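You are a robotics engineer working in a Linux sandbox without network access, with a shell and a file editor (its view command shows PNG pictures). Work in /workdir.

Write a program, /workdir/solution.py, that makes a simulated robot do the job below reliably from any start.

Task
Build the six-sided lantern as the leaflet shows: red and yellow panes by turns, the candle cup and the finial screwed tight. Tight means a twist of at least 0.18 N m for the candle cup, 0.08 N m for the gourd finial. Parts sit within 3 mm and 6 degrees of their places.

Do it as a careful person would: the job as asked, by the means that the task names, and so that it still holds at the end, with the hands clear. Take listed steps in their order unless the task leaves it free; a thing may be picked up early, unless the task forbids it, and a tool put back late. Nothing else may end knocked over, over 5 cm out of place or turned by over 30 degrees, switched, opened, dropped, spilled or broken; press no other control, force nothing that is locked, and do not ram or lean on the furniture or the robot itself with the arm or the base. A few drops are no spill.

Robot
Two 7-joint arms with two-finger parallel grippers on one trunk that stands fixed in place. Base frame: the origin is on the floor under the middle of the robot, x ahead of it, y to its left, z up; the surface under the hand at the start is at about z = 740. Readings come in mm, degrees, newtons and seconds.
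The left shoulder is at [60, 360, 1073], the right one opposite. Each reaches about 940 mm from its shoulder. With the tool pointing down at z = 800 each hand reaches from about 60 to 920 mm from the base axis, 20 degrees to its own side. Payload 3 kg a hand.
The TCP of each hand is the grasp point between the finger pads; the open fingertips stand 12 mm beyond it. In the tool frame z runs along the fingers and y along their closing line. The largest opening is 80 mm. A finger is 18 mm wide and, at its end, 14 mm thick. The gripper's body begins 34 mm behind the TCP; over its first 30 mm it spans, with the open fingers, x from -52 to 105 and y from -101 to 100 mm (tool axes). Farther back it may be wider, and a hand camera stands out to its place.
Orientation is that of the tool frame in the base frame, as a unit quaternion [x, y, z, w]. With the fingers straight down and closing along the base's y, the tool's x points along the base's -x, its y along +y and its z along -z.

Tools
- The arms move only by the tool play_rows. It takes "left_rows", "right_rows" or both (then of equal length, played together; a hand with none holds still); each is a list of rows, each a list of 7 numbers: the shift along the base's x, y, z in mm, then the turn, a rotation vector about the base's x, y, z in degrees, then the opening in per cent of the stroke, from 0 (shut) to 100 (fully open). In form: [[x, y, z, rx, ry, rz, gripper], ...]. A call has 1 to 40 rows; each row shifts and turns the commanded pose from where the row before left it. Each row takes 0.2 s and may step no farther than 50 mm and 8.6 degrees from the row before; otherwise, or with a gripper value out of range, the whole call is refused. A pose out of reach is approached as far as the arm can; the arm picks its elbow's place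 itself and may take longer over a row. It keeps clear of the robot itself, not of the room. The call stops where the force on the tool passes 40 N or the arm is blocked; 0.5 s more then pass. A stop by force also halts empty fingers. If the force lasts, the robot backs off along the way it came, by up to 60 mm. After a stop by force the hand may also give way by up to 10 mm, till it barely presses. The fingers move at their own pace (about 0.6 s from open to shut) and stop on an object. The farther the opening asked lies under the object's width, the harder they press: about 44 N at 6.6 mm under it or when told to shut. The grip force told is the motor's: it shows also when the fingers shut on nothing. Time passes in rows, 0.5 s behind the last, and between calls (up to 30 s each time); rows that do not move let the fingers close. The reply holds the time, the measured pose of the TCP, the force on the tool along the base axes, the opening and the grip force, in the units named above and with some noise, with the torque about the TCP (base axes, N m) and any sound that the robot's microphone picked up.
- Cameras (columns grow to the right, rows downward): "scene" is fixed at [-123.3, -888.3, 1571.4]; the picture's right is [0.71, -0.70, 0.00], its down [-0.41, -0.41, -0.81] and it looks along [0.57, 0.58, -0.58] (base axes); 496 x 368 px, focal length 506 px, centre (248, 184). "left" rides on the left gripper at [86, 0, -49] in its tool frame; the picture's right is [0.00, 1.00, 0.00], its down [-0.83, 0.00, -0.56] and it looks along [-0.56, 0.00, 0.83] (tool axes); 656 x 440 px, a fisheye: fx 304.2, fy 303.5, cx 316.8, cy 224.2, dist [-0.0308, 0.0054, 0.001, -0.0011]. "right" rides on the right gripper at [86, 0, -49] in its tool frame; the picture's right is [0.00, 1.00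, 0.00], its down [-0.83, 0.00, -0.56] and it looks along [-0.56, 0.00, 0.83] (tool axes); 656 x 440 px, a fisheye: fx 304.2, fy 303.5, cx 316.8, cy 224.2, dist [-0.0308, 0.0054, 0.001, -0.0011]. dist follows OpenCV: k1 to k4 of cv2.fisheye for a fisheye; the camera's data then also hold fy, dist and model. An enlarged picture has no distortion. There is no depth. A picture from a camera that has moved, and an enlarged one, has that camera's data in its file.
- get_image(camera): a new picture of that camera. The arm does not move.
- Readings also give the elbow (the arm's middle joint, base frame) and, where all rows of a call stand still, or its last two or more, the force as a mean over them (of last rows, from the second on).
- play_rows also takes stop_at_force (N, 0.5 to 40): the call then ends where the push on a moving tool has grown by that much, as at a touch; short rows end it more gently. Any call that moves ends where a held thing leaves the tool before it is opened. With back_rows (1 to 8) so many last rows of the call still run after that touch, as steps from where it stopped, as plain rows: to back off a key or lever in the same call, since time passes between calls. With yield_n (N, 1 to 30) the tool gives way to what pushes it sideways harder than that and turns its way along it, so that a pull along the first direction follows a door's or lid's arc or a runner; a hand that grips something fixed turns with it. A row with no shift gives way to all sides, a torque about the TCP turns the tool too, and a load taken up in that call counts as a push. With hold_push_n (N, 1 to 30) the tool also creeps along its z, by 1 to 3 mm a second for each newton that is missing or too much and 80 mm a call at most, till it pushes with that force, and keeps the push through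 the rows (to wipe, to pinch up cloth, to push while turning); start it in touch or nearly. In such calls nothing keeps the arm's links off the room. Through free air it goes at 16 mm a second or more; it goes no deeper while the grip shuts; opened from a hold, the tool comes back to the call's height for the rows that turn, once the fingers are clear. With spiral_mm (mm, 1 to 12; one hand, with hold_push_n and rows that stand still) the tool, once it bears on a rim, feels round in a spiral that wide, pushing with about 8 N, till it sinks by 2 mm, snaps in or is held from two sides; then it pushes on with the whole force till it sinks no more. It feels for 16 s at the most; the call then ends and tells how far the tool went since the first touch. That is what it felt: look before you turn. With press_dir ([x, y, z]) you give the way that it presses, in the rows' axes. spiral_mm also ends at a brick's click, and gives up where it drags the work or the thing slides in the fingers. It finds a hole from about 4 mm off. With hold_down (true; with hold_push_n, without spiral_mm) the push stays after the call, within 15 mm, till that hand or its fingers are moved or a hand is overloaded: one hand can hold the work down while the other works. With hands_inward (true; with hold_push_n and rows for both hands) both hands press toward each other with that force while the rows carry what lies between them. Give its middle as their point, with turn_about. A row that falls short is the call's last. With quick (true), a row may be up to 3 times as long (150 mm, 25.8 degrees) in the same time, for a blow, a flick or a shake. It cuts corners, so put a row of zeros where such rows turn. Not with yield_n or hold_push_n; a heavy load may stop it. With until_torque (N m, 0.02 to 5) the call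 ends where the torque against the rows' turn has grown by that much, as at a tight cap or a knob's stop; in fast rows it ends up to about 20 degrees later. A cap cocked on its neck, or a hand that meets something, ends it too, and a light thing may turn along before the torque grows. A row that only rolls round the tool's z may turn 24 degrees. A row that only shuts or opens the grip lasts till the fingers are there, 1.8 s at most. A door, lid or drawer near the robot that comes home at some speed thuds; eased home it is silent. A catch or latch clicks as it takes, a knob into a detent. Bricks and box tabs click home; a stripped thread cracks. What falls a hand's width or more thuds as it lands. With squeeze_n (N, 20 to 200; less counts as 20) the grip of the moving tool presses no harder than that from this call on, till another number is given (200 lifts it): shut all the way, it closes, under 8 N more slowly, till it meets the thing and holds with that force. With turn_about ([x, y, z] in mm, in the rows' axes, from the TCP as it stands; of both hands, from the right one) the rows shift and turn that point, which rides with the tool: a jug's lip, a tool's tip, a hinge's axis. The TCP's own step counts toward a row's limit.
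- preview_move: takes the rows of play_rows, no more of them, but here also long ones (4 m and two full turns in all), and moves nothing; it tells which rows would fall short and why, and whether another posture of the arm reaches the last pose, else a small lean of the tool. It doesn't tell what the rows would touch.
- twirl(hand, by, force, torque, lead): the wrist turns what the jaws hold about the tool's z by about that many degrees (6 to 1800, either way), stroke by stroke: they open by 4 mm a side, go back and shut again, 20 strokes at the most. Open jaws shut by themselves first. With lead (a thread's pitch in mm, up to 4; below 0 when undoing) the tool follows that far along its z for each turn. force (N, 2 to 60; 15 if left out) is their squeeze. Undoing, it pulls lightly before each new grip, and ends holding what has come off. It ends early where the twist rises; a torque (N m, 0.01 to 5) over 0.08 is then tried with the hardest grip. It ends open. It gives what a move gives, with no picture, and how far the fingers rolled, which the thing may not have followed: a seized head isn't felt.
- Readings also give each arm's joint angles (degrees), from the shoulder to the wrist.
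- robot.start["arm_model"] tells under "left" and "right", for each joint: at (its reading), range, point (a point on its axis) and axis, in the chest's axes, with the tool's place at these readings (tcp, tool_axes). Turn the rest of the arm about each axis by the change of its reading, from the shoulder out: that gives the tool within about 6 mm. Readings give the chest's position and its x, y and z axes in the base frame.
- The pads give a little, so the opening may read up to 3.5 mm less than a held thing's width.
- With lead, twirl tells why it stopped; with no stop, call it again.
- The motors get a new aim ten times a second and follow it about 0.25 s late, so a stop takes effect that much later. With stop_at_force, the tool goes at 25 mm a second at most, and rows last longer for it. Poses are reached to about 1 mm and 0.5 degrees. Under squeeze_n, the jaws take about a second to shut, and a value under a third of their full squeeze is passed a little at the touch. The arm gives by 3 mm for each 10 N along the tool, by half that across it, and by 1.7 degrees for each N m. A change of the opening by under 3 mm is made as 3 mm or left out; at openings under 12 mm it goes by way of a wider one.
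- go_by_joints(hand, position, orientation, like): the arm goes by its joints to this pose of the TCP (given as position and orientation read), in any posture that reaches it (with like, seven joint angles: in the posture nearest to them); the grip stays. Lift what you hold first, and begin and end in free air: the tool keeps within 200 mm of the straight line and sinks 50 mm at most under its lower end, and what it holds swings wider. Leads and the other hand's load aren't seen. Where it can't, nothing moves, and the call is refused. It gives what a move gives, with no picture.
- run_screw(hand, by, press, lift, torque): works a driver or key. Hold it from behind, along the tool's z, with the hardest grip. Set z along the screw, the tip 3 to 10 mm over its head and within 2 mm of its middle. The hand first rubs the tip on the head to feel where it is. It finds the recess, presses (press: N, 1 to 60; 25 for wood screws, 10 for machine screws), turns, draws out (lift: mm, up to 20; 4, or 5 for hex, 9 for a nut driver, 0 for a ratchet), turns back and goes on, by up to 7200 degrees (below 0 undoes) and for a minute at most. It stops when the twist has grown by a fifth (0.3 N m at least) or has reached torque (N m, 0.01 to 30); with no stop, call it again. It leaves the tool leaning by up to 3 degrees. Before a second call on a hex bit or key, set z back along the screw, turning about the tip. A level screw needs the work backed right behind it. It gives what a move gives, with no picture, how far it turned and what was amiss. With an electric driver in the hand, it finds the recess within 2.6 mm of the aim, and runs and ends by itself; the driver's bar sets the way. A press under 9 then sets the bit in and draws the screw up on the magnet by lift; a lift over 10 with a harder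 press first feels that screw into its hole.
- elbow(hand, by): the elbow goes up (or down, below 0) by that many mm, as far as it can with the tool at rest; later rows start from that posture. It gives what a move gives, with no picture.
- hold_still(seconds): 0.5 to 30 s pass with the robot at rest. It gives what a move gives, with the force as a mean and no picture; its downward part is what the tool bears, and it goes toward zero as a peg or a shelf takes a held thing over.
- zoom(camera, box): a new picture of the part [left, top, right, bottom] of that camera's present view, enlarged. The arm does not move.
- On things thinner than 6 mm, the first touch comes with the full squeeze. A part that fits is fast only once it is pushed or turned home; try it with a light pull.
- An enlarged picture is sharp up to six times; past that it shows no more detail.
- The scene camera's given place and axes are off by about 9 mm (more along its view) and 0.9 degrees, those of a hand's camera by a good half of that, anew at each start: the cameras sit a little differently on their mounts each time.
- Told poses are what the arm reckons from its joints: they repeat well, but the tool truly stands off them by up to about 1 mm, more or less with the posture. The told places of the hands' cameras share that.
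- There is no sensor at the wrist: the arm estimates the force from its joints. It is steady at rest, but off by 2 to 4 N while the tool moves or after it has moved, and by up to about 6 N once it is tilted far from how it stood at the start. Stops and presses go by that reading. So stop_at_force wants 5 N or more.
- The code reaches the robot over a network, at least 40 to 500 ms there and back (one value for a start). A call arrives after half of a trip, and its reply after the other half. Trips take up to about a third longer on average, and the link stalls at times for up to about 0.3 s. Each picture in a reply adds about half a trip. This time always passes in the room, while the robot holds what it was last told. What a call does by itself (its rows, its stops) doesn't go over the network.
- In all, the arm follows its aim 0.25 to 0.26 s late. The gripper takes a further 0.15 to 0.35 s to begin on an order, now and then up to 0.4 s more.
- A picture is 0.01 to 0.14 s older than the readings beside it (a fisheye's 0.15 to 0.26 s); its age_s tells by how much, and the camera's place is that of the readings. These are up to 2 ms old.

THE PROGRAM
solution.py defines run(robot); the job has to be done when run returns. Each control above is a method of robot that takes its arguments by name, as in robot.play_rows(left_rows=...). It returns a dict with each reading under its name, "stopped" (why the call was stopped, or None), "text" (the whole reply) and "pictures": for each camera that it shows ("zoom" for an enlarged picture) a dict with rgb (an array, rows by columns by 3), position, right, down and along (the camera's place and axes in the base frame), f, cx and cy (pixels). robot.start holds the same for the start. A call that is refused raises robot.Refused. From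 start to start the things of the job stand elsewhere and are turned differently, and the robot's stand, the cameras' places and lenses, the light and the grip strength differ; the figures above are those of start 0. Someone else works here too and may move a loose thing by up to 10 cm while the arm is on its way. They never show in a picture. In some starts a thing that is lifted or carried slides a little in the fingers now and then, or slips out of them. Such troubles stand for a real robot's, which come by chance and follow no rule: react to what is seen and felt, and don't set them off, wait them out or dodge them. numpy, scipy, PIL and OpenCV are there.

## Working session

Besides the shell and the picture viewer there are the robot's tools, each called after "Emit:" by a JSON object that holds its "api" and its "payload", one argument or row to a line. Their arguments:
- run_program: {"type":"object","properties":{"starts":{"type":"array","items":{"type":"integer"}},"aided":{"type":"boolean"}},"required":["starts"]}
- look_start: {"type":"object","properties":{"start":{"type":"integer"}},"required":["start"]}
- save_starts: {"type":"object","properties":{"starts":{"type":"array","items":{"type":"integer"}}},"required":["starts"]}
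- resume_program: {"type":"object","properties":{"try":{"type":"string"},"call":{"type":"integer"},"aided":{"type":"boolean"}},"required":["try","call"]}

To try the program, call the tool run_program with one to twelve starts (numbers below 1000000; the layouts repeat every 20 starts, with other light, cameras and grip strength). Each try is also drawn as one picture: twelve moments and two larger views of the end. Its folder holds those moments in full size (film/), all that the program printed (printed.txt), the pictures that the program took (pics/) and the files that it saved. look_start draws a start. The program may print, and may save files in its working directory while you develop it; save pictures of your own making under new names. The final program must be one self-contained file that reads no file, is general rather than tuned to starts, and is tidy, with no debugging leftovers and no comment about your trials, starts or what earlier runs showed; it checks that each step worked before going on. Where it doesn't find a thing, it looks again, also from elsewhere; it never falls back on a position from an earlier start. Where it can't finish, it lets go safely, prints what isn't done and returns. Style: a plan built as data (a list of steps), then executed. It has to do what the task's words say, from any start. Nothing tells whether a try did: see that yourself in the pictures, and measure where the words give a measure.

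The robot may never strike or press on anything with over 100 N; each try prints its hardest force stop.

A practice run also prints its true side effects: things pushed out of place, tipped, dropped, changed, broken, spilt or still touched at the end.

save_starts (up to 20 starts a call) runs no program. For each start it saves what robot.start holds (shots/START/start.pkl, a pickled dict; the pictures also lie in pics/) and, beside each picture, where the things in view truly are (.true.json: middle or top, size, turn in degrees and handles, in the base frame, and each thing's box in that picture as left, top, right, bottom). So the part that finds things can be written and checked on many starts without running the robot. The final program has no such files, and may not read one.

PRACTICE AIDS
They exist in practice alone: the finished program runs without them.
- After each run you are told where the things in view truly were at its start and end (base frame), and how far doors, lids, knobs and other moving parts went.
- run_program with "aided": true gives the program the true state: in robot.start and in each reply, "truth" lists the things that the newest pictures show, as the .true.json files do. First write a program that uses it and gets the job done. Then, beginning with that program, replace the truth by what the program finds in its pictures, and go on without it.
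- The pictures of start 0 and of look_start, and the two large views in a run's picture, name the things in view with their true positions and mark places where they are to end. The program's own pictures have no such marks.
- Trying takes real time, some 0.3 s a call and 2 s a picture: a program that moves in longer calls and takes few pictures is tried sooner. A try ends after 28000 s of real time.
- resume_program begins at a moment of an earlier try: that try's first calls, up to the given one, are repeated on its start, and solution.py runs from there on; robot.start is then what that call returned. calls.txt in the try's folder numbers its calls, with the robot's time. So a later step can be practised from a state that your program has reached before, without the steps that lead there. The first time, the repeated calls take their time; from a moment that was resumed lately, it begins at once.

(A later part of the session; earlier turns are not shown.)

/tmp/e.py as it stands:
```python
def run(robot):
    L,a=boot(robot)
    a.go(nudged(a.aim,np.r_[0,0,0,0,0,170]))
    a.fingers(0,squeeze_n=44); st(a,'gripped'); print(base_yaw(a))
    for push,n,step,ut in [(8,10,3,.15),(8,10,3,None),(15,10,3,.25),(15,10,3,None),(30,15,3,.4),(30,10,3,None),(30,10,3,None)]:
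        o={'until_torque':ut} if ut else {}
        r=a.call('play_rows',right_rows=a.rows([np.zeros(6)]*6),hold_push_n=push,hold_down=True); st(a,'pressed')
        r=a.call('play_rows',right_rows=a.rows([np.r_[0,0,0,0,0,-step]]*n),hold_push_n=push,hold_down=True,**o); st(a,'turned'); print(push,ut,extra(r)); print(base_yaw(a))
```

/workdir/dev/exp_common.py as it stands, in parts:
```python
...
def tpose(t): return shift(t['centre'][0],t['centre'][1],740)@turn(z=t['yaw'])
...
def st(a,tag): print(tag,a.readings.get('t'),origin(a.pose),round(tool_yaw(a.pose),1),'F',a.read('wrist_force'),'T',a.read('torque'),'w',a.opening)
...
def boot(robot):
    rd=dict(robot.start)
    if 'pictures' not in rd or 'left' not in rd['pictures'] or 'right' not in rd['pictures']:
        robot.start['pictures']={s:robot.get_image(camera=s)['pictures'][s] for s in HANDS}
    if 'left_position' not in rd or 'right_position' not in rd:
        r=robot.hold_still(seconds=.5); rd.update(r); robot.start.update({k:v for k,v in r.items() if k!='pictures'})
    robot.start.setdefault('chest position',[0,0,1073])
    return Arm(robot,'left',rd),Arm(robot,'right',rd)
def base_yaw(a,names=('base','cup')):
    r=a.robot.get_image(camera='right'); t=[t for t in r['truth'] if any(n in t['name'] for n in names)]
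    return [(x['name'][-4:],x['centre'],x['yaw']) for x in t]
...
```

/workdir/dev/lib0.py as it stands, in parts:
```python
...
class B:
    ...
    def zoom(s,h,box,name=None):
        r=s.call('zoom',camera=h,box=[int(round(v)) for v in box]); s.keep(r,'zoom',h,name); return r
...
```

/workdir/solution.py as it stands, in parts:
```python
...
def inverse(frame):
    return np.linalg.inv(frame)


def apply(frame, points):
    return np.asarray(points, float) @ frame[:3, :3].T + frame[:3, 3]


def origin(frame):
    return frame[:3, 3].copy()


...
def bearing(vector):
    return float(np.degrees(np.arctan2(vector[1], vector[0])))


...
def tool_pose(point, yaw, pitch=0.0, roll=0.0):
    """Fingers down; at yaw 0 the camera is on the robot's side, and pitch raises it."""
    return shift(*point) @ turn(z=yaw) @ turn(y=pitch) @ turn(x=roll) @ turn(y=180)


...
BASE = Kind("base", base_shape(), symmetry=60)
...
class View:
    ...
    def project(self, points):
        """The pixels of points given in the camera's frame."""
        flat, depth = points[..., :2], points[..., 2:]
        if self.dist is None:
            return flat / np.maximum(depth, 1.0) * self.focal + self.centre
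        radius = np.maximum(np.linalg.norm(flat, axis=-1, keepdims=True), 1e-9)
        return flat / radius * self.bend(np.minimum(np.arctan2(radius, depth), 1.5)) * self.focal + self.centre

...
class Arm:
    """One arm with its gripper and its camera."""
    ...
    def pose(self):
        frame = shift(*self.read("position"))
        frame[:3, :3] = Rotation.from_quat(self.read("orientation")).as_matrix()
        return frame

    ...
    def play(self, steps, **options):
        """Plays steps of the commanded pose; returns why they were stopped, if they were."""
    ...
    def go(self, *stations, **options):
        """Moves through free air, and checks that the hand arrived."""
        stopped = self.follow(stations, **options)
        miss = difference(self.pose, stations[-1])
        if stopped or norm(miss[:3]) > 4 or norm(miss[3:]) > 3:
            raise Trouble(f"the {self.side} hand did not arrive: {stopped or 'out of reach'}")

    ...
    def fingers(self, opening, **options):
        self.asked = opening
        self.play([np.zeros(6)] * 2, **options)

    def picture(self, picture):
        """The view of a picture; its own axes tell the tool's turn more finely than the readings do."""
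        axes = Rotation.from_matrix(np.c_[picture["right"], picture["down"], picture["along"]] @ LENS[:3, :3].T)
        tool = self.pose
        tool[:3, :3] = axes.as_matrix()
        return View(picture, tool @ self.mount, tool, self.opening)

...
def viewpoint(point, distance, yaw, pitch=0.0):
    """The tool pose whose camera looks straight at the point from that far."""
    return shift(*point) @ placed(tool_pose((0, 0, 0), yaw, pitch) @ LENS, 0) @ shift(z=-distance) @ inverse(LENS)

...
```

Emit:
{"api": "resume_program", "payload": {
  "try": "009_start38",
  "call": 59,
  "aided": true
}}

```text
start 38: the program crashed; ended at 172 s after 3 calls; force stops 0; side effects: none; picture: runs/011_start38/film.png
truly, at the start (base frame, mm): lantern base middle [543.0, -24.0, 763.0], turned 75.0 degrees; drip pan middle [381.0, -132.0, 746.0], turned -103.0 degrees; battery candle middle [403.0, -328.0, 775.0], turned 139.0 degrees; red lantern pane middle [489.0, 296.0, 806.0], turned -102.0 degrees; yellow lantern pane middle [553.0, 283.0, 806.0], turned -102.0 degrees; red lantern pane middle [474.0, 226.0, 806.0], turned -102.0 degrees; yellow lantern pane middle [538.0, 212.0, 806.0], turned -102.0 degrees; red lantern pane middle [523.0, 142.0, 806.0], turned -102.0 degrees; yellow lantern pane middle [459.0, 156.0, 806.0], turned -102.0 degrees; lantern roof middle [580.0, -242.0, 772.0], turned -88.0 degrees; candle cup middle [413.0, -242.0, 757.0], turned -66.0 degrees; gourd finial middle [349.0, -237.0, 753.0], turned 104.0 degrees; panel holder middle [500.0, 220.0, 750.0], turned -102.0 degrees; leaflet middle [844.0, 0.0, 873.0], turned -84.0 degrees; steel infuser middle [503.0, -430.0, 759.0], turned -90.0 degrees; small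 clay pot middle [603.0, -469.0, 765.0], turned -78.0 degrees
truly, at the end (base frame, mm): lantern base middle [541.0, -27.0, 763.0], turned 70.0 degrees; drip pan middle [541.0, -27.0, 778.0], turned -108.0 degrees; battery candle middle [403.0, -328.0, 775.0], turned 139.0 degrees; red lantern pane middle [489.0, 296.0, 806.0], turned -102.0 degrees; yellow lantern pane middle [553.0, 283.0, 806.0], turned -102.0 degrees; red lantern pane middle [474.0, 226.0, 806.0], turned -102.0 degrees; yellow lantern pane middle [538.0, 212.0, 806.0], turned -102.0 degrees; red lantern pane middle [523.0, 142.0, 806.0], turned -102.0 degrees; yellow lantern pane middle [459.0, 156.0, 806.0], turned -102.0 degrees; lantern roof middle [580.0, -242.0, 772.0], turned -88.0 degrees; candle cup middle [541.0, -27.0, 791.0], turned -58.0 degrees; gourd finial middle [349.0, -237.0, 753.0], turned 104.0 degrees; panel holder middle [500.0, 220.0, 750.0], turned -102.0 degrees; leaflet middle [844.0, 0.0, 873.0], turned -84.0 degrees; steel infuser middle [503.0, -430.0, 759.0], turned -90.0 degrees; small clay pot middle [603.0, -469.0, 765.0], turned -78.0 degrees
Traceback (most recent call last):
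  File "solution.py", line 659, in run
    a.go(nudged(a.aim,np.r_[0,0,0,0,0,170]))
    ~~~~^^^^^^^^^^^^^^^^^^^^^^^^^^^^^^^^^^^^
  File "solution.py", line 578, in go
    raise Trouble(f"the {self.side} hand did not arrive: {stopped or 'out of reach'}")
<run_path>.Trouble: the right hand did not arrive: out of reach
```

```bash
cd /workdir; cat runs/011_start38/printed.txt | head -16
```

```text
Traceback (most recent call last):
  File "solution.py", line 659, in run
    a.go(nudged(a.aim,np.r_[0,0,0,0,0,170]))
    ~~~~^^^^^^^^^^^^^^^^^^^^^^^^^^^^^^^^^^^^
  File "solution.py", line 578, in go
    raise Trouble(f"the {self.side} hand did not arrive: {stopped or 'out of reach'}")
<run_path>.Trouble: the right hand did not arrive: out of reach
```

```bash
cd /workdir; sed -i 's/    a.go(nudged(a.aim,np.r_\[0,0,0,0,0,170\]))/    a.play([np.r_[0,0,0,0,0,22]]*9+[np.zeros(6)]*2)/' /tmp/e.py; cat src/*.py dev/exp_common.py /tmp/e.py > solution.py; python3 -c "
import pickle
d=pickle.load(open('shots/18/start.pkl','rb'))
for s in ['left','right']:
    m=d['arm_model'][s]
    print(m if s=='right' else [j['range'] for j in m['joints']] if 'joints' in m else m.keys())
"
```

```text
dict_keys(['at', 'range', 'point', 'axis', 'slides', 'tcp', 'tool_axes'])
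{'at': [21.45, -0.56, 5.67, 128.9, -0.09, 51.64, 27.1], 'range': [[-164.0, 164.0], [-99.0, 99.0], [-164.0, 164.0], [6.0, 174.0], [-164.0, 164.0], [-33.0, 179.0], [-209.0, 119.0]], 'point': [[60.0, -360.0, 0.0], [60.0, -360.0, 0.0], [57.1, -361.1, 316.0], [130.5, -323.5, 316.8], [444.2, -163.0, 143.3], [444.2, -163.0, 143.3], [522.6, -123.0, 36.3]], 'axis': [[0.0, 0.0, 1.0], [-0.3657, 0.9307, 0.0], [-0.0092, -0.0036, 1.0], [-0.4559, 0.89, -0.001], [0.6984, 0.357, -0.6203], [-0.4567, 0.8896, -0.0022], [0.0013, -0.0018, -1.0]], 'slides': [False, False, False, False, False, False, False], 'tcp': [522.8, -123.2, -63.7], 'tool_axes': [[-1.0, -0.0013, -0.0013], [-0.0013, 1.0, -0.0018], [0.0013, -0.0018, -1.0]]}
```

Emit:
{"api": "resume_program", "payload": {
  "try": "009_start38",
  "call": 59,
  "aided": true
}}

```text
start 38: the program ran to its end; ended at 207 s after 26 calls; force stops 0; side effects: lantern pan is still touched; lantern cup is still touched; picture: runs/012_start38/film.png
truly, at the start (base frame, mm): lantern base middle [543.0, -24.0, 763.0], turned 75.0 degrees; drip pan middle [381.0, -132.0, 746.0], turned -103.0 degrees; battery candle middle [403.0, -328.0, 775.0], turned 139.0 degrees; red lantern pane middle [489.0, 296.0, 806.0], turned -102.0 degrees; yellow lantern pane middle [553.0, 283.0, 806.0], turned -102.0 degrees; red lantern pane middle [474.0, 226.0, 806.0], turned -102.0 degrees; yellow lantern pane middle [538.0, 212.0, 806.0], turned -102.0 degrees; red lantern pane middle [523.0, 142.0, 806.0], turned -102.0 degrees; yellow lantern pane middle [459.0, 156.0, 806.0], turned -102.0 degrees; lantern roof middle [580.0, -242.0, 772.0], turned -88.0 degrees; candle cup middle [413.0, -242.0, 757.0], turned -66.0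 degrees; gourd finial middle [349.0, -237.0, 753.0], turned 104.0 degrees; panel holder middle [500.0, 220.0, 750.0], turned -102.0 degrees; leaflet middle [844.0, 0.0, 873.0], turned -84.0 degrees; steel infuser middle [503.0, -430.0, 759.0], turned -90.0 degrees; small clay pot middle [603.0, -469.0, 765.0], turned -78.0 degrees
truly, at the end (base frame, mm): lantern base middle [546.0, -10.0, 763.0], turned 59.0 degrees; drip pan middle [546.0, -9.0, 778.0], turned -94.0 degrees; battery candle middle [403.0, -328.0, 775.0], turned 139.0 degrees; red lantern pane middle [489.0, 296.0, 806.0], turned -102.0 degrees; yellow lantern pane middle [553.0, 283.0, 806.0], turned -102.0 degrees; red lantern pane middle [474.0, 226.0, 806.0], turned -102.0 degrees; yellow lantern pane middle [538.0, 212.0, 806.0], turned -102.0 degrees; red lantern pane middle [523.0, 142.0, 806.0], turned -102.0 degrees; yellow lantern pane middle [459.0, 156.0, 806.0], turned -102.0 degrees; lantern roof middle [580.0, -242.0, 772.0], turned -88.0 degrees; candle cup middle [546.0, -10.0, 791.0], turned -96.0 degrees; gourd finial middle [349.0, -237.0, 753.0], turned 104.0 degrees; panel holder middle [500.0, 220.0, 750.0], turned -102.0 degrees; leaflet middle [844.0, 0.0, 873.0], turned -84.0 degrees; steel infuser middle [503.0, -430.0, 759.0], turned -90.0 degrees; small clay pot middle [603.0, -469.0, 765.0], turned -78.0 degrees
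7.9] T [-0.07, -0.07, 0.07] w 28.6
turned 169.3 [541.1 -26.6 802.7] 37.4 F [-0.4, 0.4, 9.2] T [-0.19, 0.07, 0.17] w 28.6
8 None {'t': 184.3, "right joints allow a turn about the tool's z of": [160.0, -240.0]}
[('base', [541.0, -27.0, 763.0], 66.0), (' cup', [541.0, -27.0, 791.0], -63.0)]
pressed 169.3 [541.2 -26.6 802.7] 37.4 F [-2.9, -1.3, 15.9] T [-0.18, 0.06, 0.16] w 28.6
turned 169.3 [541.2 -26.8 802.6] 23.1 F [-0.9, -0.4, 2.5] T [0.19, 0.13, 0.16] w 28.6
15 0.25 {'stopped': 'stopped in row 6 (right hand): the torque grew by the amount asked; the commanded pose is now the measured one', 't': 188.4, "right joints allow a turn about the tool's z of": [140.0, -260.0], 'stopped in row 6 (right hand)': 'the torque grew by the amount asked; the commanded pose is now the measured one'}
[('base', [541.0, -27.0, 763.0], 67.0), (' cup', [541.0, -27.0, 791.0], -78.0)]
pressed 169.3 [541.3 -26.5 802.6] 23.3 F [-4.1, -3.6, 14.6] T [0.19, 0.24, 0.19] w 28.6
turned 169.3 [545.1 -25.9 802.5] -6.2 F [3.0, 0.4, 15.4] T [-0.39, -0.05, 0.45] w 28.9
15 None {'t': 193.2, "right joints allow a turn about the tool's z of": [110.0, -290.0]}
[('base', [543.0, -26.0, 763.0], 63.0), (' cup', [543.0, -26.0, 791.0], -89.0)]
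pressed 169.3 [545.1 -25.9 802.4] -6.5 F [-2.8, -3.3, 30.8] T [-0.35, 0.12, 0.36] w 28.9
turned 169.3 [546.9 -27.4 802.4] -15.6 F [-1.0, 0.7, 0.4] T [-0.02, -0.28, 0.16] w 28.4
30 0.4 {'stopped': 'stopped in row 5 (right hand): the torque grew by the amount asked; the commanded pose is now the measured one', 't': 197.0, "right joints allow a turn about the tool's z of": [100.0, -290.0], 'stopped in row 5 (right hand)': 'the torque grew by the amount asked; the commanded pose is now the measured one'}
[('base', [543.0, -26.0, 763.0], 64.0), (' cup', [543.0, -26.0, 791.0], -90.0)]
pressed 169.3 [547.1 -27.  802.4] -15.5 F [-9.1, -4.6, 26.9] T [-0.47, 0.13, 0.23] w 28.4
turned 169.3 [550.8 -29.9 796. ] -44.9 F [-3.9, -11.2, 29.3] T [-0.26, 0.32, 0.48] w 28.4
30 None {'t': 201.8, "right joints allow a turn about the tool's z of": [70.0, -330.0]}
[('base', [545.0, -23.0, 763.0], 62.0), (' cup', [545.0, -23.0, 791.0], -93.0)]
pressed 169.3 [550.9 -29.6 796. ] -45.1 F [-3.2, -10.3, 27.5] T [-0.16, 0.05, 0.34] w 28.4
turned 169.3 [550.3 -27.4 795.9] -76.0 F [-2.7, -7.3, 28.1] T [0.01, 0.22, -0.17] w 22.1
30 None {'t': 206.7, "right joints allow a turn about the tool's z of": [40.0, -360.0]}
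[('base', [546.0, -10.0, 763.0], 59.0), (' cup', [546.0, -10.0, 791.0], -96.0)]
```

```bash
cd /workdir; cat runs/012_start38/printed.txt | head -16
```

```text
gripped 169.3 [540.4 -27.2 803.5] 97.1 F [0.3, 0.2, 0.7] T [0.04, 0.04, 0.16] w 28.9
[('base', [541.0, -27.0, 763.0], 70.0), (' cup', [541.0, -27.0, 791.0], -58.0)]
pressed 169.3 [540.5 -27.2 803.5] 97.1 F [-2.0, -1.4, 7.4] T [0.0, 0.09, 0.16] w 28.9
turned 169.3 [541.  -26.7 802.8] 67.3 F [-2.1, -1.3, 10.0] T [-0.1, -0.04, 0.08] w 28.6
8 0.15 {'t': 179.5, "right joints allow a turn about the tool's z of": [190.0, -210.0]}
[('base', [541.0, -27.0, 763.0], 66.0), (' cup', [541.0, -27.0, 791.0], -33.0)]
pressed 169.3 [541.1 -26.6 802.8] 67.3 F [-1.5, -0.7, 7.9] T [-0.07, -0.07, 0.07] w 28.6
turned 169.3 [541.1 -26.6 802.7] 37.4 F [-0.4, 0.4, 9.2] T [-0.19, 0.07, 0.17] w 28.6
8 None {'t': 184.3, "right joints allow a turn about the tool's z of": [160.0, -240.0]}
[('base', [541.0, -27.0, 763.0], 66.0), (' cup', [541.0, -27.0, 791.0], -63.0)]
pressed 169.3 [541.2 -26.6 802.7] 37.4 F [-2.9, -1.3, 15.9] T [-0.18, 0.06, 0.16] w 28.6
turned 169.3 [541.2 -26.8 802.6] 23.1 F [-0.9, -0.4, 2.5] T [0.19, 0.13, 0.16] w 28.6
15 0.25 {'stopped': 'stopped in row 6 (right hand): the torque grew by the amount asked; the commanded pose is now the measured one', 't': 188.4, "right joints allow a turn about the tool's z of": [140.0, -260.0], 'stopped in row 6 (right hand)': 'the torque grew by the amount asked; the commanded pose is now the measured one'}
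[('base', [541.0, -27.0, 763.0], 67.0), (' cup', [541.0, -27.0, 791.0], -78.0)]
pressed 169.3 [541.3 -26.5 802.6] 23.3 F [-4.1, -3.6, 14.6] T [0.19, 0.24, 0.19] w 28.6
turned 169.3 [545.1 -25.9 802.5] -6.2 F [3.0, 0.4, 15.4] T [-0.39, -0.05, 0.45] w 28.9
```

```bash
cd /workdir; python3 - <<'EOF'
import cv2,numpy as np
ims=[]
for s in [3,11,16,19,6,13]:
    for c in ['left','right']:
        i=cv2.imread(f'shots/{s}/pics/000_{c}.png'); i=(255*(i/255.)**.75).astype('u1'); i=cv2.resize(i,None,fx=.55,fy=.55,interpolation=cv2.INTER_AREA); cv2.putText(i,f'{s}{c[0]}',(3,14),0,.5,(255,255,0),1); ims.append(i)
cv2.imwrite('/tmp/m.png',np.vstack([np.hstack(ims[r:r+4]) for r in range(0,12,4)]))
EOF
python3 - <<'EOF'
import json,pickle,numpy as np
for s in range(20):
    seen={}
    for c in ['scene','left','right']:
        t=json.load(open(f'/workdir/shots/{s}/pics/000_{c}.true.json'))
        tt=t if isinstance(t,list) else t.get('things',t)
        for x in tt: seen.setdefault(x['name'],[]).append(x)
    d=pickle.load(open(f'/workdir/shots/{s}/start.pkl','rb'))
    g=lambda n:('%4d,%4d'%tuple(seen[n][0]['centre'][:2]) if n in seen else '   ?     ')
    print('%2d'%s,'B',g('lantern base'),'H',g('panel holder'),int(seen['panel holder'][0]['yaw']) if 'panel holder' in seen else '?','R',g('lantern roof'),'P',g('drip pan'),'C',g('candle cup'),'K',g('battery candle'),'F',g('gourd finial'),'L',g('leaflet'),'hands',np.round(d['left_position']).astype(int),np.round(d['right_position']).astype(int))
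EOF
```

```text
 0 B  636,-210 H  594,  33 -128 R  612,-437 P  474,-175 C  455,-336 K  486,-512 F  469,-408 L    ?      hands [ 482   56 1030] [ 575 -357 1035]
 1 B  613,  -1 H  541, 220 -107 R  719,-248 P  462,-161 C  516,-236 K  513,-311 F  452,-260 L    ?      hands [ 540  341 1094] [ 502 -135 1090]
 2 B  481, -69 H  710,  77 -98 R  672,-244 P  529,-208 C  517,-331 K  633,-407 F  538,-400 L  894,-100 hands [ 527  225 1044] [ 535 -250 1052]
 3 B  481,  17 H  734,  22 -91 R  694,-278 P  521,-210 C  524,-363 K  582,-477 F  499,-301 L  911,-192 hands [ 592  268 1096] [ 592 -212 1058]
 4 B  422,  59 H  572, -78 -91 R  672,-291 P  455,-159 C  544,-351 K  475,-508 F  486,-347 L    ?      hands [ 614  193 1054] [ 517 -289 1073]
 5 B  676,  43 H  719, 262 -125 R  732,-240 P  538, -86 C  590,-201 K  580,-335 F  563,  11 L    ?      hands [471 302 995] [ 507 -200 1041]
 6 B  745,-142 H  586,  68 -87 R  764,-415 P  665,-260 C  558,-415 K  507,-492 F  517,-346 L    ?      hands [ 644  134 1060] [ 504 -253 1034]
 7 B  646, -11 H  685, 209 -89 R  702,-245 P  513, -64 C  509,-253 K  426,-277 F  523,-194 L    ?      hands [ 625  282 1051] [ 582 -255 1022]
 8 B  482,   7 H  673, 182 -98 R  638, -51 P  493,-180 C  574,-183 K  403,-139 F  419,-211 L  853,  56 hands [ 492  276 1040] [ 523 -151 1024]
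 9 B  644,-100 H  528, 141 -119 R  674,-325 P  504,-129 C  490,-223 K  551,-380 F  497,-317 L    ?      hands [ 541  170 1093] [ 507 -208 1074]
10 B  627,  46 H  496, 258 -63 R  632,-210 P  489,  15 C  454,-185 K  435, -90 F  504,-118 L  895, -21 hands [ 481  269 1068] [ 512  -89 1043]
11 B  784,-127 H  762,  60 -91 R  796,-332 P  619, -85 C  668,-330 K  653,-215 F  537,-218 L    ?      hands [ 496  203 1006] [ 450 -255 1012]
12 B  640,-104 H  581, 113 -86 R  686,-350 P  468,-187 C  511,-257 K  457,-403 F  500,-344 L    ?      hands [ 628  158 1050] [ 580 -316 1036]
13 B  539,-127 H  466, 118 -87 R  598,-346 P  400,-125 C  352,-343 K  406,-380 F  335,-260 L  827,-220 hands [ 547  222 1077] [ 492 -255 1026]
14 B  557, -37 H  418, 187 -82 R  584,-252 P  416, -31 C  342,-102 K  343,-317 F  423,-219 L  798,  19 hands [ 574  336 1074] [ 588 -247 1065]
15 B  442,  50 H  673, 143 -98 R  693,-317 P  440, -72 C  586,-168 K  461,-322 F  425,-214 L  875,  39 hands [ 625  254 1017] [ 605 -241  994]
16 B  697, -25 H  660, 218 -64 R  684,-200 P  515, -58 C  714,-338 K  536,-377 F  500,-208 L    ?      hands [ 622  305 1007] [ 516 -181 1090]
17 B  629,  -7 H  480, 214 -88 R  663,-255 P  448,  55 C  535,-200 K  459,-159 F  408,-211 L  891, -20 hands [ 561  337 1005] [ 576 -167  997]
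18 B  543, -24 H  500, 220 -102 R  581,-242 P  381,-131 C  413,-241 K  403,-328 F  349,-237 L  844,   0 hands [ 542  246 1021] [ 522 -123 1009]
19 B  691, -88 H  650, 180 -100 R  727,-369 P  532,-157 C  653,-249 K  547,-365 F  458,-134 L    ?      hands [ 516  237 1087] [ 506 -198 1046]
```

View /tmp/m.png

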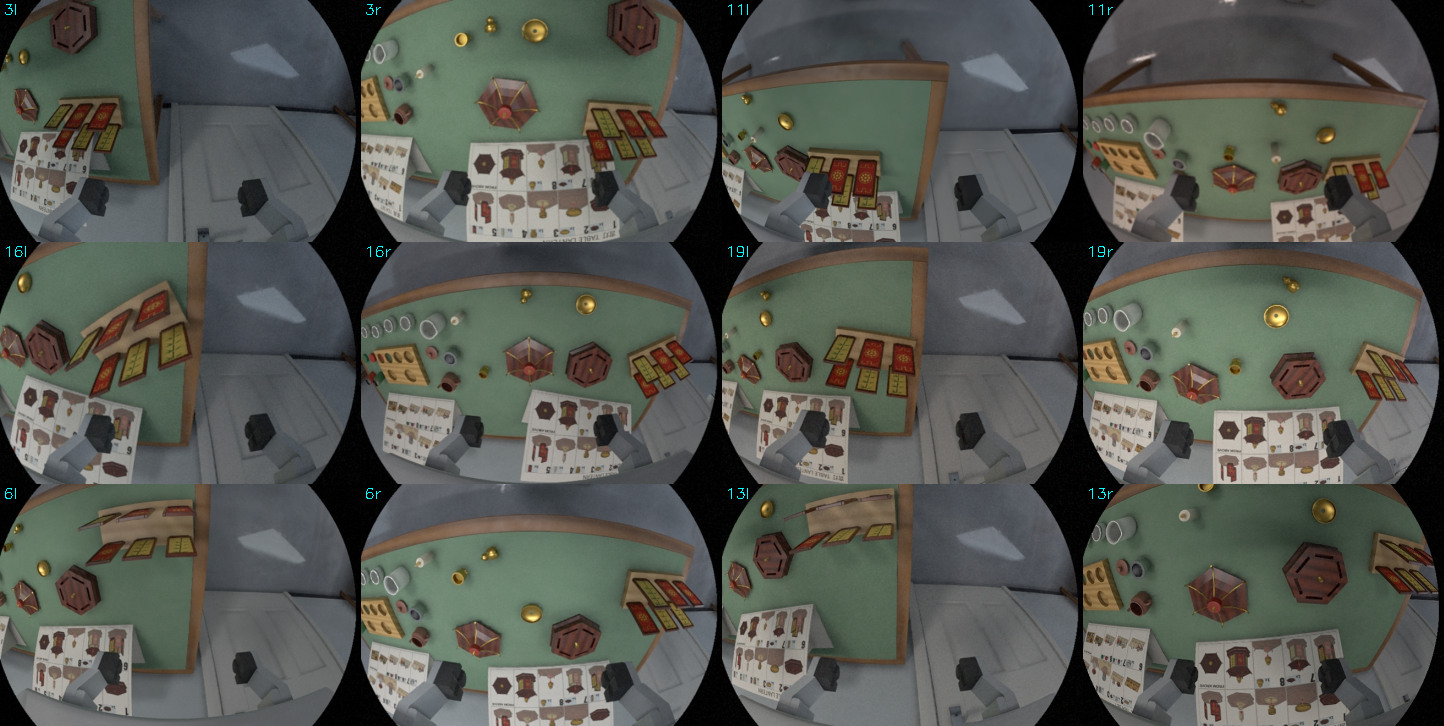

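```bash
cd /workdir; cat > /tmp/e.py <<'EOF'
def run(robot):
    L,a=boot(robot)
    a.play([np.r_[0,0,-2,0,0,22]]+[np.r_[0,0,0,0,0,22]]*3+[np.zeros(6)]*2)
    a.fingers(0,squeeze_n=44); st(a,'gripped')
    a.play([np.r_[0,0,4,0,0,0]]+[np.zeros(6)]*2); st(a,'lift')
    a.play([np.r_[-12,6,0,0,0,4]]*10+[np.zeros(6)]*2); st(a,'moved')
    a.play([np.r_[0,0,-4,0,0,0]]+[np.zeros(6)]*2)
    a.fingers(50); a.play([np.r_[0,0,40,0,0,0]]*3); print(base_yaw(a))
EOF
cat src/*.py dev/exp_common.py /tmp/e.py > solution.py
```

```text
(no output)
```

Emit:
{"api": "resume_program", "payload": {
  "try": "009_start38",
  "call": 59,
  "aided": true
}}

```text
start 38: the program crashed; ended at 170 s after 3 calls; force stops 0; side effects: none; picture: runs/013_start38/film.png
truly, at the start (base frame, mm): lantern base middle [543.0, -24.0, 763.0], turned 75.0 degrees; drip pan middle [381.0, -132.0, 746.0], turned -103.0 degrees; battery candle middle [403.0, -328.0, 775.0], turned 139.0 degrees; red lantern pane middle [489.0, 296.0, 806.0], turned -102.0 degrees; yellow lantern pane middle [553.0, 283.0, 806.0], turned -102.0 degrees; red lantern pane middle [474.0, 226.0, 806.0], turned -102.0 degrees; yellow lantern pane middle [538.0, 212.0, 806.0], turned -102.0 degrees; red lantern pane middle [523.0, 142.0, 806.0], turned -102.0 degrees; yellow lantern pane middle [459.0, 156.0, 806.0], turned -102.0 degrees; lantern roof middle [580.0, -242.0, 772.0], turned -88.0 degrees; candle cup middle [413.0, -242.0, 757.0], turned -66.0 degrees; gourd finial middle [349.0, -237.0, 753.0], turned 104.0 degrees; panel holder middle [500.0, 220.0, 750.0], turned -102.0 degrees; leaflet middle [844.0, 0.0, 873.0], turned -84.0 degrees; steel infuser middle [503.0, -430.0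, 759.0], turned -90.0 degrees; small clay pot middle [603.0, -469.0, 765.0], turned -78.0 degrees
truly, at the end (base frame, mm): lantern base middle [541.0, -27.0, 763.0], turned 70.0 degrees; drip pan middle [541.0, -27.0, 778.0], turned -108.0 degrees; battery candle middle [403.0, -328.0, 775.0], turned 139.0 degrees; red lantern pane middle [489.0, 296.0, 806.0], turned -102.0 degrees; yellow lantern pane middle [553.0, 283.0, 806.0], turned -102.0 degrees; red lantern pane middle [474.0, 226.0, 806.0], turned -102.0 degrees; yellow lantern pane middle [538.0, 212.0, 806.0], turned -102.0 degrees; red lantern pane middle [523.0, 142.0, 806.0], turned -102.0 degrees; yellow lantern pane middle [459.0, 156.0, 806.0], turned -102.0 degrees; lantern roof middle [580.0, -242.0, 772.0], turned -88.0 degrees; candle cup middle [541.0, -27.0, 791.0], turned -58.0 degrees; gourd finial middle [349.0, -237.0, 753.0], turned 104.0 degrees; panel holder middle [500.0, 220.0, 750.0], turned -102.0 degrees; leaflet middle [844.0, 0.0, 873.0], turned -84.0 degrees; steel infuser middle [503.0, -430.0, 759.0], turned -90.0 degrees; small clay pot middle [603.0, -469.0, 765.0], turned -78.0 degrees
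Traceback (most recent call last):
  File "solution.py", line 659, in run
    a.play([np.r_[0,0,-2,0,0,22]]+[np.r_[0,0,0,0,0,22]]*3+[np.zeros(6)]*2)
    ~~~~~~^^^^^^^^^^^^^^^^^^^^^^^^^^^^^^^^^^^^^^^^^^^^^^^^^^^^^^^^^^^^^^^^
  File "solution.py", line 554, in play
    reply = self.call("play_rows", **{f"{self.side}_rows": self.rows(batch)}, **options)
  File "solution.py", line 527, in call
    reply = getattr(self.robot, control)(**arguments)
Refused: row 1 steps farther than a row can; nothing moved
```

```bash
cd /workdir; sed -i 's/a.play(\[np.r_\[0,0,-2,0,0,22\]\]+/a.play([np.r_[0,0,-2,0,0,0]]+/' /tmp/e.py; cat src/*.py dev/exp_common.py /tmp/e.py > solution.py
```

```text
(no output)
```

Emit:
{"api": "resume_program", "payload": {
  "try": "009_start38",
  "call": 59,
  "aided": true
}}

```text
start 38: the program ran to its end; ended at 182 s after 10 calls; force stops 0; side effects: none; picture: runs/014_start38/film.png
truly, at the start (base frame, mm): lantern base middle [543.0, -24.0, 763.0], turned 75.0 degrees; drip pan middle [381.0, -132.0, 746.0], turned -103.0 degrees; battery candle middle [403.0, -328.0, 775.0], turned 139.0 degrees; red lantern pane middle [489.0, 296.0, 806.0], turned -102.0 degrees; yellow lantern pane middle [553.0, 283.0, 806.0], turned -102.0 degrees; red lantern pane middle [474.0, 226.0, 806.0], turned -102.0 degrees; yellow lantern pane middle [538.0, 212.0, 806.0], turned -102.0 degrees; red lantern pane middle [523.0, 142.0, 806.0], turned -102.0 degrees; yellow lantern pane middle [459.0, 156.0, 806.0], turned -102.0 degrees; lantern roof middle [580.0, -242.0, 772.0], turned -88.0 degrees; candle cup middle [413.0, -242.0, 757.0], turned -66.0 degrees; gourd finial middle [349.0, -237.0, 753.0], turned 104.0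 degrees; panel holder middle [500.0, 220.0, 750.0], turned -102.0 degrees; leaflet middle [844.0, 0.0, 873.0], turned -84.0 degrees; steel infuser middle [503.0, -430.0, 759.0], turned -90.0 degrees; small clay pot middle [603.0, -469.0, 765.0], turned -78.0 degrees
truly, at the end (base frame, mm): lantern base middle [421.0, 33.0, 763.0], turned 110.0 degrees; drip pan middle [421.0, 33.0, 778.0], turned -68.0 degrees; battery candle middle [403.0, -328.0, 775.0], turned 139.0 degrees; red lantern pane middle [489.0, 296.0, 806.0], turned -102.0 degrees; yellow lantern pane middle [553.0, 283.0, 806.0], turned -102.0 degrees; red lantern pane middle [474.0, 226.0, 806.0], turned -102.0 degrees; yellow lantern pane middle [538.0, 212.0, 806.0], turned -102.0 degrees; red lantern pane middle [523.0, 142.0, 806.0], turned -102.0 degrees; yellow lantern pane middle [459.0, 156.0, 806.0], turned -102.0 degrees; lantern roof middle [580.0, -242.0, 772.0], turned -88.0 degrees; candle cup middle [421.0, 33.0, 791.0], turned -18.0 degrees; gourd finial middle [349.0, -237.0, 753.0], turned 104.0 degrees; panel holder middle [500.0, 220.0, 750.0], turned -102.0 degrees; leaflet middle [844.0, 0.0, 873.0], turned -84.0 degrees
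gripped 169.3 [541.  -27.  801.2] -34.7 F [-0.2, 1.6, 0.4] T [-0.22, 0.04, 0.19] w 29.4
lift 169.3 [540.8 -27.  803.6] -34.7 F [-1.3, 2.3, -4.9] T [-0.31, -0.12, -0.08] w 29.4
moved 169.3 [420.4  32.7 805. ] 5.4 F [0.7, 1.4, -5.3] T [-0.03, 0.05, 0.18] w 29.4
[('base', [421.0, 33.0, 763.0], 110.0), (' cup', [421.0, 33.0, 791.0], -18.0)]
```

```bash
cd /workdir; cat > /tmp/e.py <<'EOF'
def run(robot):
    rd=dict(robot.start); L=Arm(robot,'left',rd); a=Arm(robot,'right',rd)
    log={'wide':[],'zoom':[],'truth':{}}
    def keep(r,key):
        p=dict(r['pictures'][key]); v=a.picture(p); p['tool']=v.tool; p['opening']=v.opening
        for t in r['truth']: log['truth'][(t['name'],round(t['centre'][0]/20),round(t['centre'][1]/20))]=t
        return p
    L.go(tool_pose([380,520,1120],0))
    for x,y in [(720,-400),(700,-60),(450,140),(450,-170),(450,-480)]:
        a.go(tool_pose([x,y,1090],0,15),step=50,rest=3); log['wide'].append(keep(robot.get_image(camera='right'),'right'))
    T=list(log['truth'].values())
    small=[t for t in T if any(n in t['name'] for n in ('pan','cup','finial','candle','infuser','lid','pitcher')) and 'pane' not in t['name'] and t['centre'][1]>-650]
    a.go(tool_pose([520,-280,1070],0,20),rest=3)
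    seen=set()
    for t in small:
        if t['name'] in seen: continue
        seen.add(t['name'])
        c=np.array(t['centre']); px=a.fisheye.project(apply(inverse(a.pose@a.mount),c+np.array([[-50,-50,0],[50,50,0],[-50,50,0],[50,-50,0]])))
        try: p=keep(robot.zoom(camera='right',box=[int(v) for v in (*px.min(0),*px.max(0))]),'zoom'); p['name']=t['name']; log['zoom'].append(p)
        except robot.Refused: pass
    B=tpose([t for t in T if 'base' in t['name']][0]); b=bearing(origin(B)-a.shoulder); V=[]; log['calib']=[]
    for yaw,pitch,d in [(-70,0,280),(10,22,280),(90,0,280)]:
        try: a.go(viewpoint(apply(B,[0,0,32]),d+80,yaw,pitch),rest=3)
        except Trouble: continue
        px=a.fisheye.project(apply(inverse(a.pose@a.mount),apply(B,BASE.shape.corners)))
        log['calib'].append(keep(robot.zoom(camera='right',box=[int(v) for v in (*(px.min(0)-12),*(px.max(0)+12))]),'zoom'))
    pickle.dump(log,open('log.pkl','wb'))
EOF
cat src/*.py dev/exp_common.py /tmp/e.py > solution.py
```

```text
(no output)
```

Emit:
{"api": "run_program", "payload": {
  "starts": [20,3,44,11],
  "aided": true
}}

```text
start 20: the program ran to its end; ended at 36 s after 24 calls; force stops 0; side effects: none; picture: runs/015_start20/film.png
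truly, at the start (base frame, mm): lantern base middle [636.0, -210.0, 763.0], turned -173.0 degrees; drip pan middle [474.0, -175.0, 746.0], turned 170.0 degrees; battery candle middle [486.0, -512.0, 775.0], turned -163.0 degrees; red lantern pane middle [616.0, 107.0, 806.0], turned -128.0 degrees; yellow lantern pane middle [668.0, 66.0, 806.0], turned -128.0 degrees; red lantern pane middle [572.0, 50.0, 806.0], turned -128.0 degrees; yellow lantern pane middle [624.0, 9.0, 806.0], turned -128.0 degrees; red lantern pane middle [580.0, -48.0, 806.0], turned -128.0 degrees; yellow lantern pane middle [528.0, -8.0, 806.0], turned -128.0 degrees; lantern roof middle [612.0, -437.0, 772.0], turned -106.0 degrees; candle cup middle [455.0, -336.0, 757.0], turned -30.0 degrees; gourd finial middle [469.0, -408.0, 753.0], turned -53.0 degrees; panel holder middle [594.0, 33.0, 750.0], turned -128.0 degrees; leaflet middle [856.0, -64.0, 873.0], turned -90.0 degrees; steel infuser middle [553.0, -580.0, 759.0], turned -90.0 degrees; small pitcher middle [448.0, -610.0, 771.0], turned -110.0 degrees
truly, at the end (base frame, mm): lantern base middle [636.0, -210.0, 763.0], turned -173.0 degrees; drip pan middle [474.0, -175.0, 746.0], turned 170.0 degrees; battery candle middle [486.0, -512.0, 775.0], turned -163.0 degrees; red lantern pane middle [616.0, 107.0, 806.0], turned -128.0 degrees; yellow lantern pane middle [668.0, 66.0, 806.0], turned -128.0 degrees; red lantern pane middle [572.0, 50.0, 806.0], turned -128.0 degrees; yellow lantern pane middle [624.0, 9.0, 806.0], turned -128.0 degrees; red lantern pane middle [580.0, -48.0, 806.0], turned -128.0 degrees; yellow lantern pane middle [528.0, -8.0, 806.0], turned -128.0 degrees; lantern roof middle [612.0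, -437.0, 772.0], turned -106.0 degrees; candle cup middle [455.0, -336.0, 757.0], turned -30.0 degrees; gourd finial middle [469.0, -408.0, 753.0], turned -53.0 degrees; steel infuser middle [553.0, -580.0, 759.0], turned -90.0 degrees; small clay pot middle [653.0, -619.0, 765.0], turned -78.0 degrees; leaflet middle [856.0, -64.0, 873.0], turned -90.0 degrees; small pitcher middle [448.0, -610.0, 771.0], turned -110.0 degrees

start 3: the program ran to its end; ended at 33 s after 24 calls; force stops 0; side effects: none; picture: runs/015_start3/film.png
truly, at the start (base frame, mm): lantern base middle [481.0, 17.0, 763.0], turned 180.0 degrees; drip pan middle [521.0, -210.0, 746.0], turned -68.0 degrees; battery candle middle [582.0, -477.0, 775.0], turned -151.0 degrees; red lantern pane middle [708.0, 94.0, 806.0], turned -91.0 degrees; yellow lantern pane middle [774.0, 93.0, 806.0], turned -91.0 degrees; red lantern pane middle [707.0, 22.0, 806.0], turned -91.0 degrees; yellow lantern pane middle [773.0, 21.0, 806.0], turned -91.0 degrees; red lantern pane middle [772.0, -51.0, 806.0], turned -91.0 degrees; yellow lantern pane middle [706.0, -50.0, 806.0], turned -91.0 degrees; lantern roof middle [694.0, -278.0, 772.0], turned 20.0 degrees; candle cup middle [524.0, -363.0, 757.0], turned -180.0 degrees; gourd finial middle [499.0, -301.0, 753.0], turned 178.0 degrees; leaflet middle [911.0, -192.0, 873.0], turned -88.0 degrees; panel holder middle [734.0, 22.0, 750.0], turned -91.0 degrees
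truly, at the end (base frame, mm): lantern base middle [481.0, 17.0, 763.0], turned 180.0 degrees; drip pan middle [521.0, -210.0, 746.0], turned -68.0 degrees; battery candle middle [582.0, -477.0, 775.0], turned -151.0 degrees; red lantern pane middle [708.0, 94.0, 806.0], turned -91.0 degrees; yellow lantern pane middle [774.0, 93.0, 806.0], turned -91.0 degrees; red lantern pane middle [707.0, 22.0, 806.0], turned -91.0 degrees; yellow lantern pane middle [773.0, 21.0, 806.0], turned -91.0 degrees; red lantern pane middle [772.0, -51.0, 806.0], turned -91.0 degrees; yellow lantern pane middle [706.0, -50.0, 806.0], turned -91.0 degrees; lantern roof middle [694.0, -278.0, 772.0], turned 20.0 degrees; candle cup middle [524.0, -363.0, 757.0], turned -180.0 degrees; gourd finial middle [499.0, -301.0, 753.0], turned 178.0 degrees; panel holder middle [734.0, 22.0, 750.0], turned -91.0 degrees

start 44: the program ran to its end; ended at 33 s after 24 calls; force stops 0; side effects: none; picture: runs/015_start44/film.png
truly, at the start (base frame, mm): lantern base middle [422.0, 58.0, 763.0], turned 179.0 degrees; drip pan middle [455.0, -159.0, 746.0], turned 28.0 degrees; battery candle middle [475.0, -508.0, 775.0], turned 51.0 degrees; red lantern pane middle [545.0, -6.0, 806.0], turned -91.0 degrees; yellow lantern pane middle [611.0, -6.0, 806.0], turned -91.0 degrees; red lantern pane middle [544.0, -78.0, 806.0], turned -91.0 degrees; yellow lantern pane middle [610.0, -78.0, 806.0], turned -91.0 degrees; red lantern pane middle [609.0, -150.0, 806.0], turned -91.0 degrees; yellow lantern pane middle [543.0, -150.0, 806.0], turned -91.0 degrees; lantern roof middle [672.0, -291.0, 772.0], turned 78.0 degrees; candle cup middle [544.0, -352.0, 757.0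], turned 153.0 degrees; gourd finial middle [486.0, -347.0, 753.0], turned 126.0 degrees; panel holder middle [572.0, -78.0, 750.0], turned -91.0 degrees; steel infuser middle [553.0, -580.0, 759.0], turned -90.0 degrees; small pitcher middle [448.0, -610.0, 771.0], turned -110.0 degrees; small clay pot middle [653.0, -619.0, 765.0], turned -78.0 degrees
truly, at the end (base frame, mm): lantern base middle [422.0, 58.0, 763.0], turned 179.0 degrees; drip pan middle [455.0, -159.0, 746.0], turned 28.0 degrees; battery candle middle [475.0, -508.0, 775.0], turned 51.0 degrees; red lantern pane middle [545.0, -6.0, 806.0], turned -91.0 degrees; yellow lantern pane middle [611.0, -6.0, 806.0], turned -91.0 degrees; red lantern pane middle [544.0, -78.0, 806.0], turned -91.0 degrees; yellow lantern pane middle [610.0, -78.0, 806.0], turned -91.0 degrees; red lantern pane middle [609.0, -150.0, 806.0], turned -91.0 degrees; yellow lantern pane middle [543.0, -150.0, 806.0], turned -91.0 degrees; lantern roof middle [672.0, -291.0, 772.0], turned 78.0 degrees; candle cup middle [544.0, -352.0, 757.0], turned 153.0 degrees; gourd finial middle [486.0, -347.0, 753.0], turned 126.0 degrees; panel holder middle [572.0, -78.0, 750.0], turned -91.0 degrees

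start 11: the program ran to its end; ended at 29 s after 25 calls; force stops 0; side effects: none; picture: runs/015_start11/film.png
truly, at the start (base frame, mm): lantern base middle [784.0, -127.0, 763.0], turned 178.0 degrees; drip pan middle [619.0, -85.0, 746.0], turned 116.0 degrees; battery candle middle [653.0, -215.0, 775.0], turned 124.0 degrees; red lantern pane middle [735.0, 133.0, 806.0], turned -91.0 degrees; yellow lantern pane middle [801.0, 132.0, 806.0], turned -91.0 degrees; red lantern pane middle [734.0, 61.0, 806.0], turned -91.0 degrees; yellow lantern pane middle [800.0, 60.0, 806.0], turned -91.0 degrees; red lantern pane middle [800.0, -12.0, 806.0], turned -91.0 degrees; yellow lantern pane middle [734.0, -11.0, 806.0], turned -91.0 degrees; lantern roof middle [796.0, -332.0, 772.0], turned 113.0 degrees; candle cup middle [668.0, -330.0, 757.0], turned 153.0 degrees; gourd finial middle [537.0, -218.0, 753.0], turned -170.0 degrees; small pitcher middle [598.0, -510.0, 771.0], turned -110.0 degrees; panel holder middle [762.0, 60.0, 750.0], turned -91.0 degrees; steel infuser middle [703.0, -480.0, 759.0], turned -90.0 degrees
truly, at the end (base frame, mm): lantern base middle [784.0, -127.0, 763.0], turned 178.0 degrees; drip pan middle [619.0, -85.0, 746.0], turned 116.0 degrees; battery candle middle [653.0, -215.0, 775.0], turned 124.0 degrees; red lantern pane middle [735.0, 133.0, 806.0], turned -91.0 degrees; yellow lantern pane middle [801.0, 132.0, 806.0], turned -91.0 degrees; red lantern pane middle [734.0, 61.0, 806.0], turned -91.0 degrees; yellow lantern pane middle [800.0, 60.0, 806.0], turned -91.0 degrees; red lantern pane middle [800.0, -12.0, 806.0], turned -91.0 degrees; yellow lantern pane middle [734.0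, -11.0, 806.0], turned -91.0 degrees; lantern roof middle [796.0, -332.0, 772.0], turned 113.0 degrees; candle cup middle [668.0, -330.0, 757.0], turned 153.0 degrees; gourd finial middle [537.0, -218.0, 753.0], turned -170.0 degrees; steel infuser middle [703.0, -480.0, 759.0], turned -90.0 degrees; small clay pot middle [803.0, -519.0, 765.0], turned -78.0 degrees; leaflet middle [1025.0, 15.0, 873.0], turned -82.0 degrees; panel holder middle [762.0, 60.0, 750.0], turned -91.0 degrees
```

```bash
cd /workdir; ls -la --time-style=full-iso runs/01[5-9]*/log.pkl
```

```text
-rw-r--r-- 1 agent agent 17251985 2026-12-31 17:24:13.465172393 +0000 runs/015_start11/log.pkl
-rw-r--r-- 1 agent agent 15960080 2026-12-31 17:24:18.613172581 +0000 runs/015_start20/log.pkl
-rw-r--r-- 1 agent agent 15960274 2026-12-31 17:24:15.201172457 +0000 runs/015_start3/log.pkl
-rw-r--r-- 1 agent agent 15960097 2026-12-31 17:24:14.737172440 +0000 runs/015_start44/log.pkl
```

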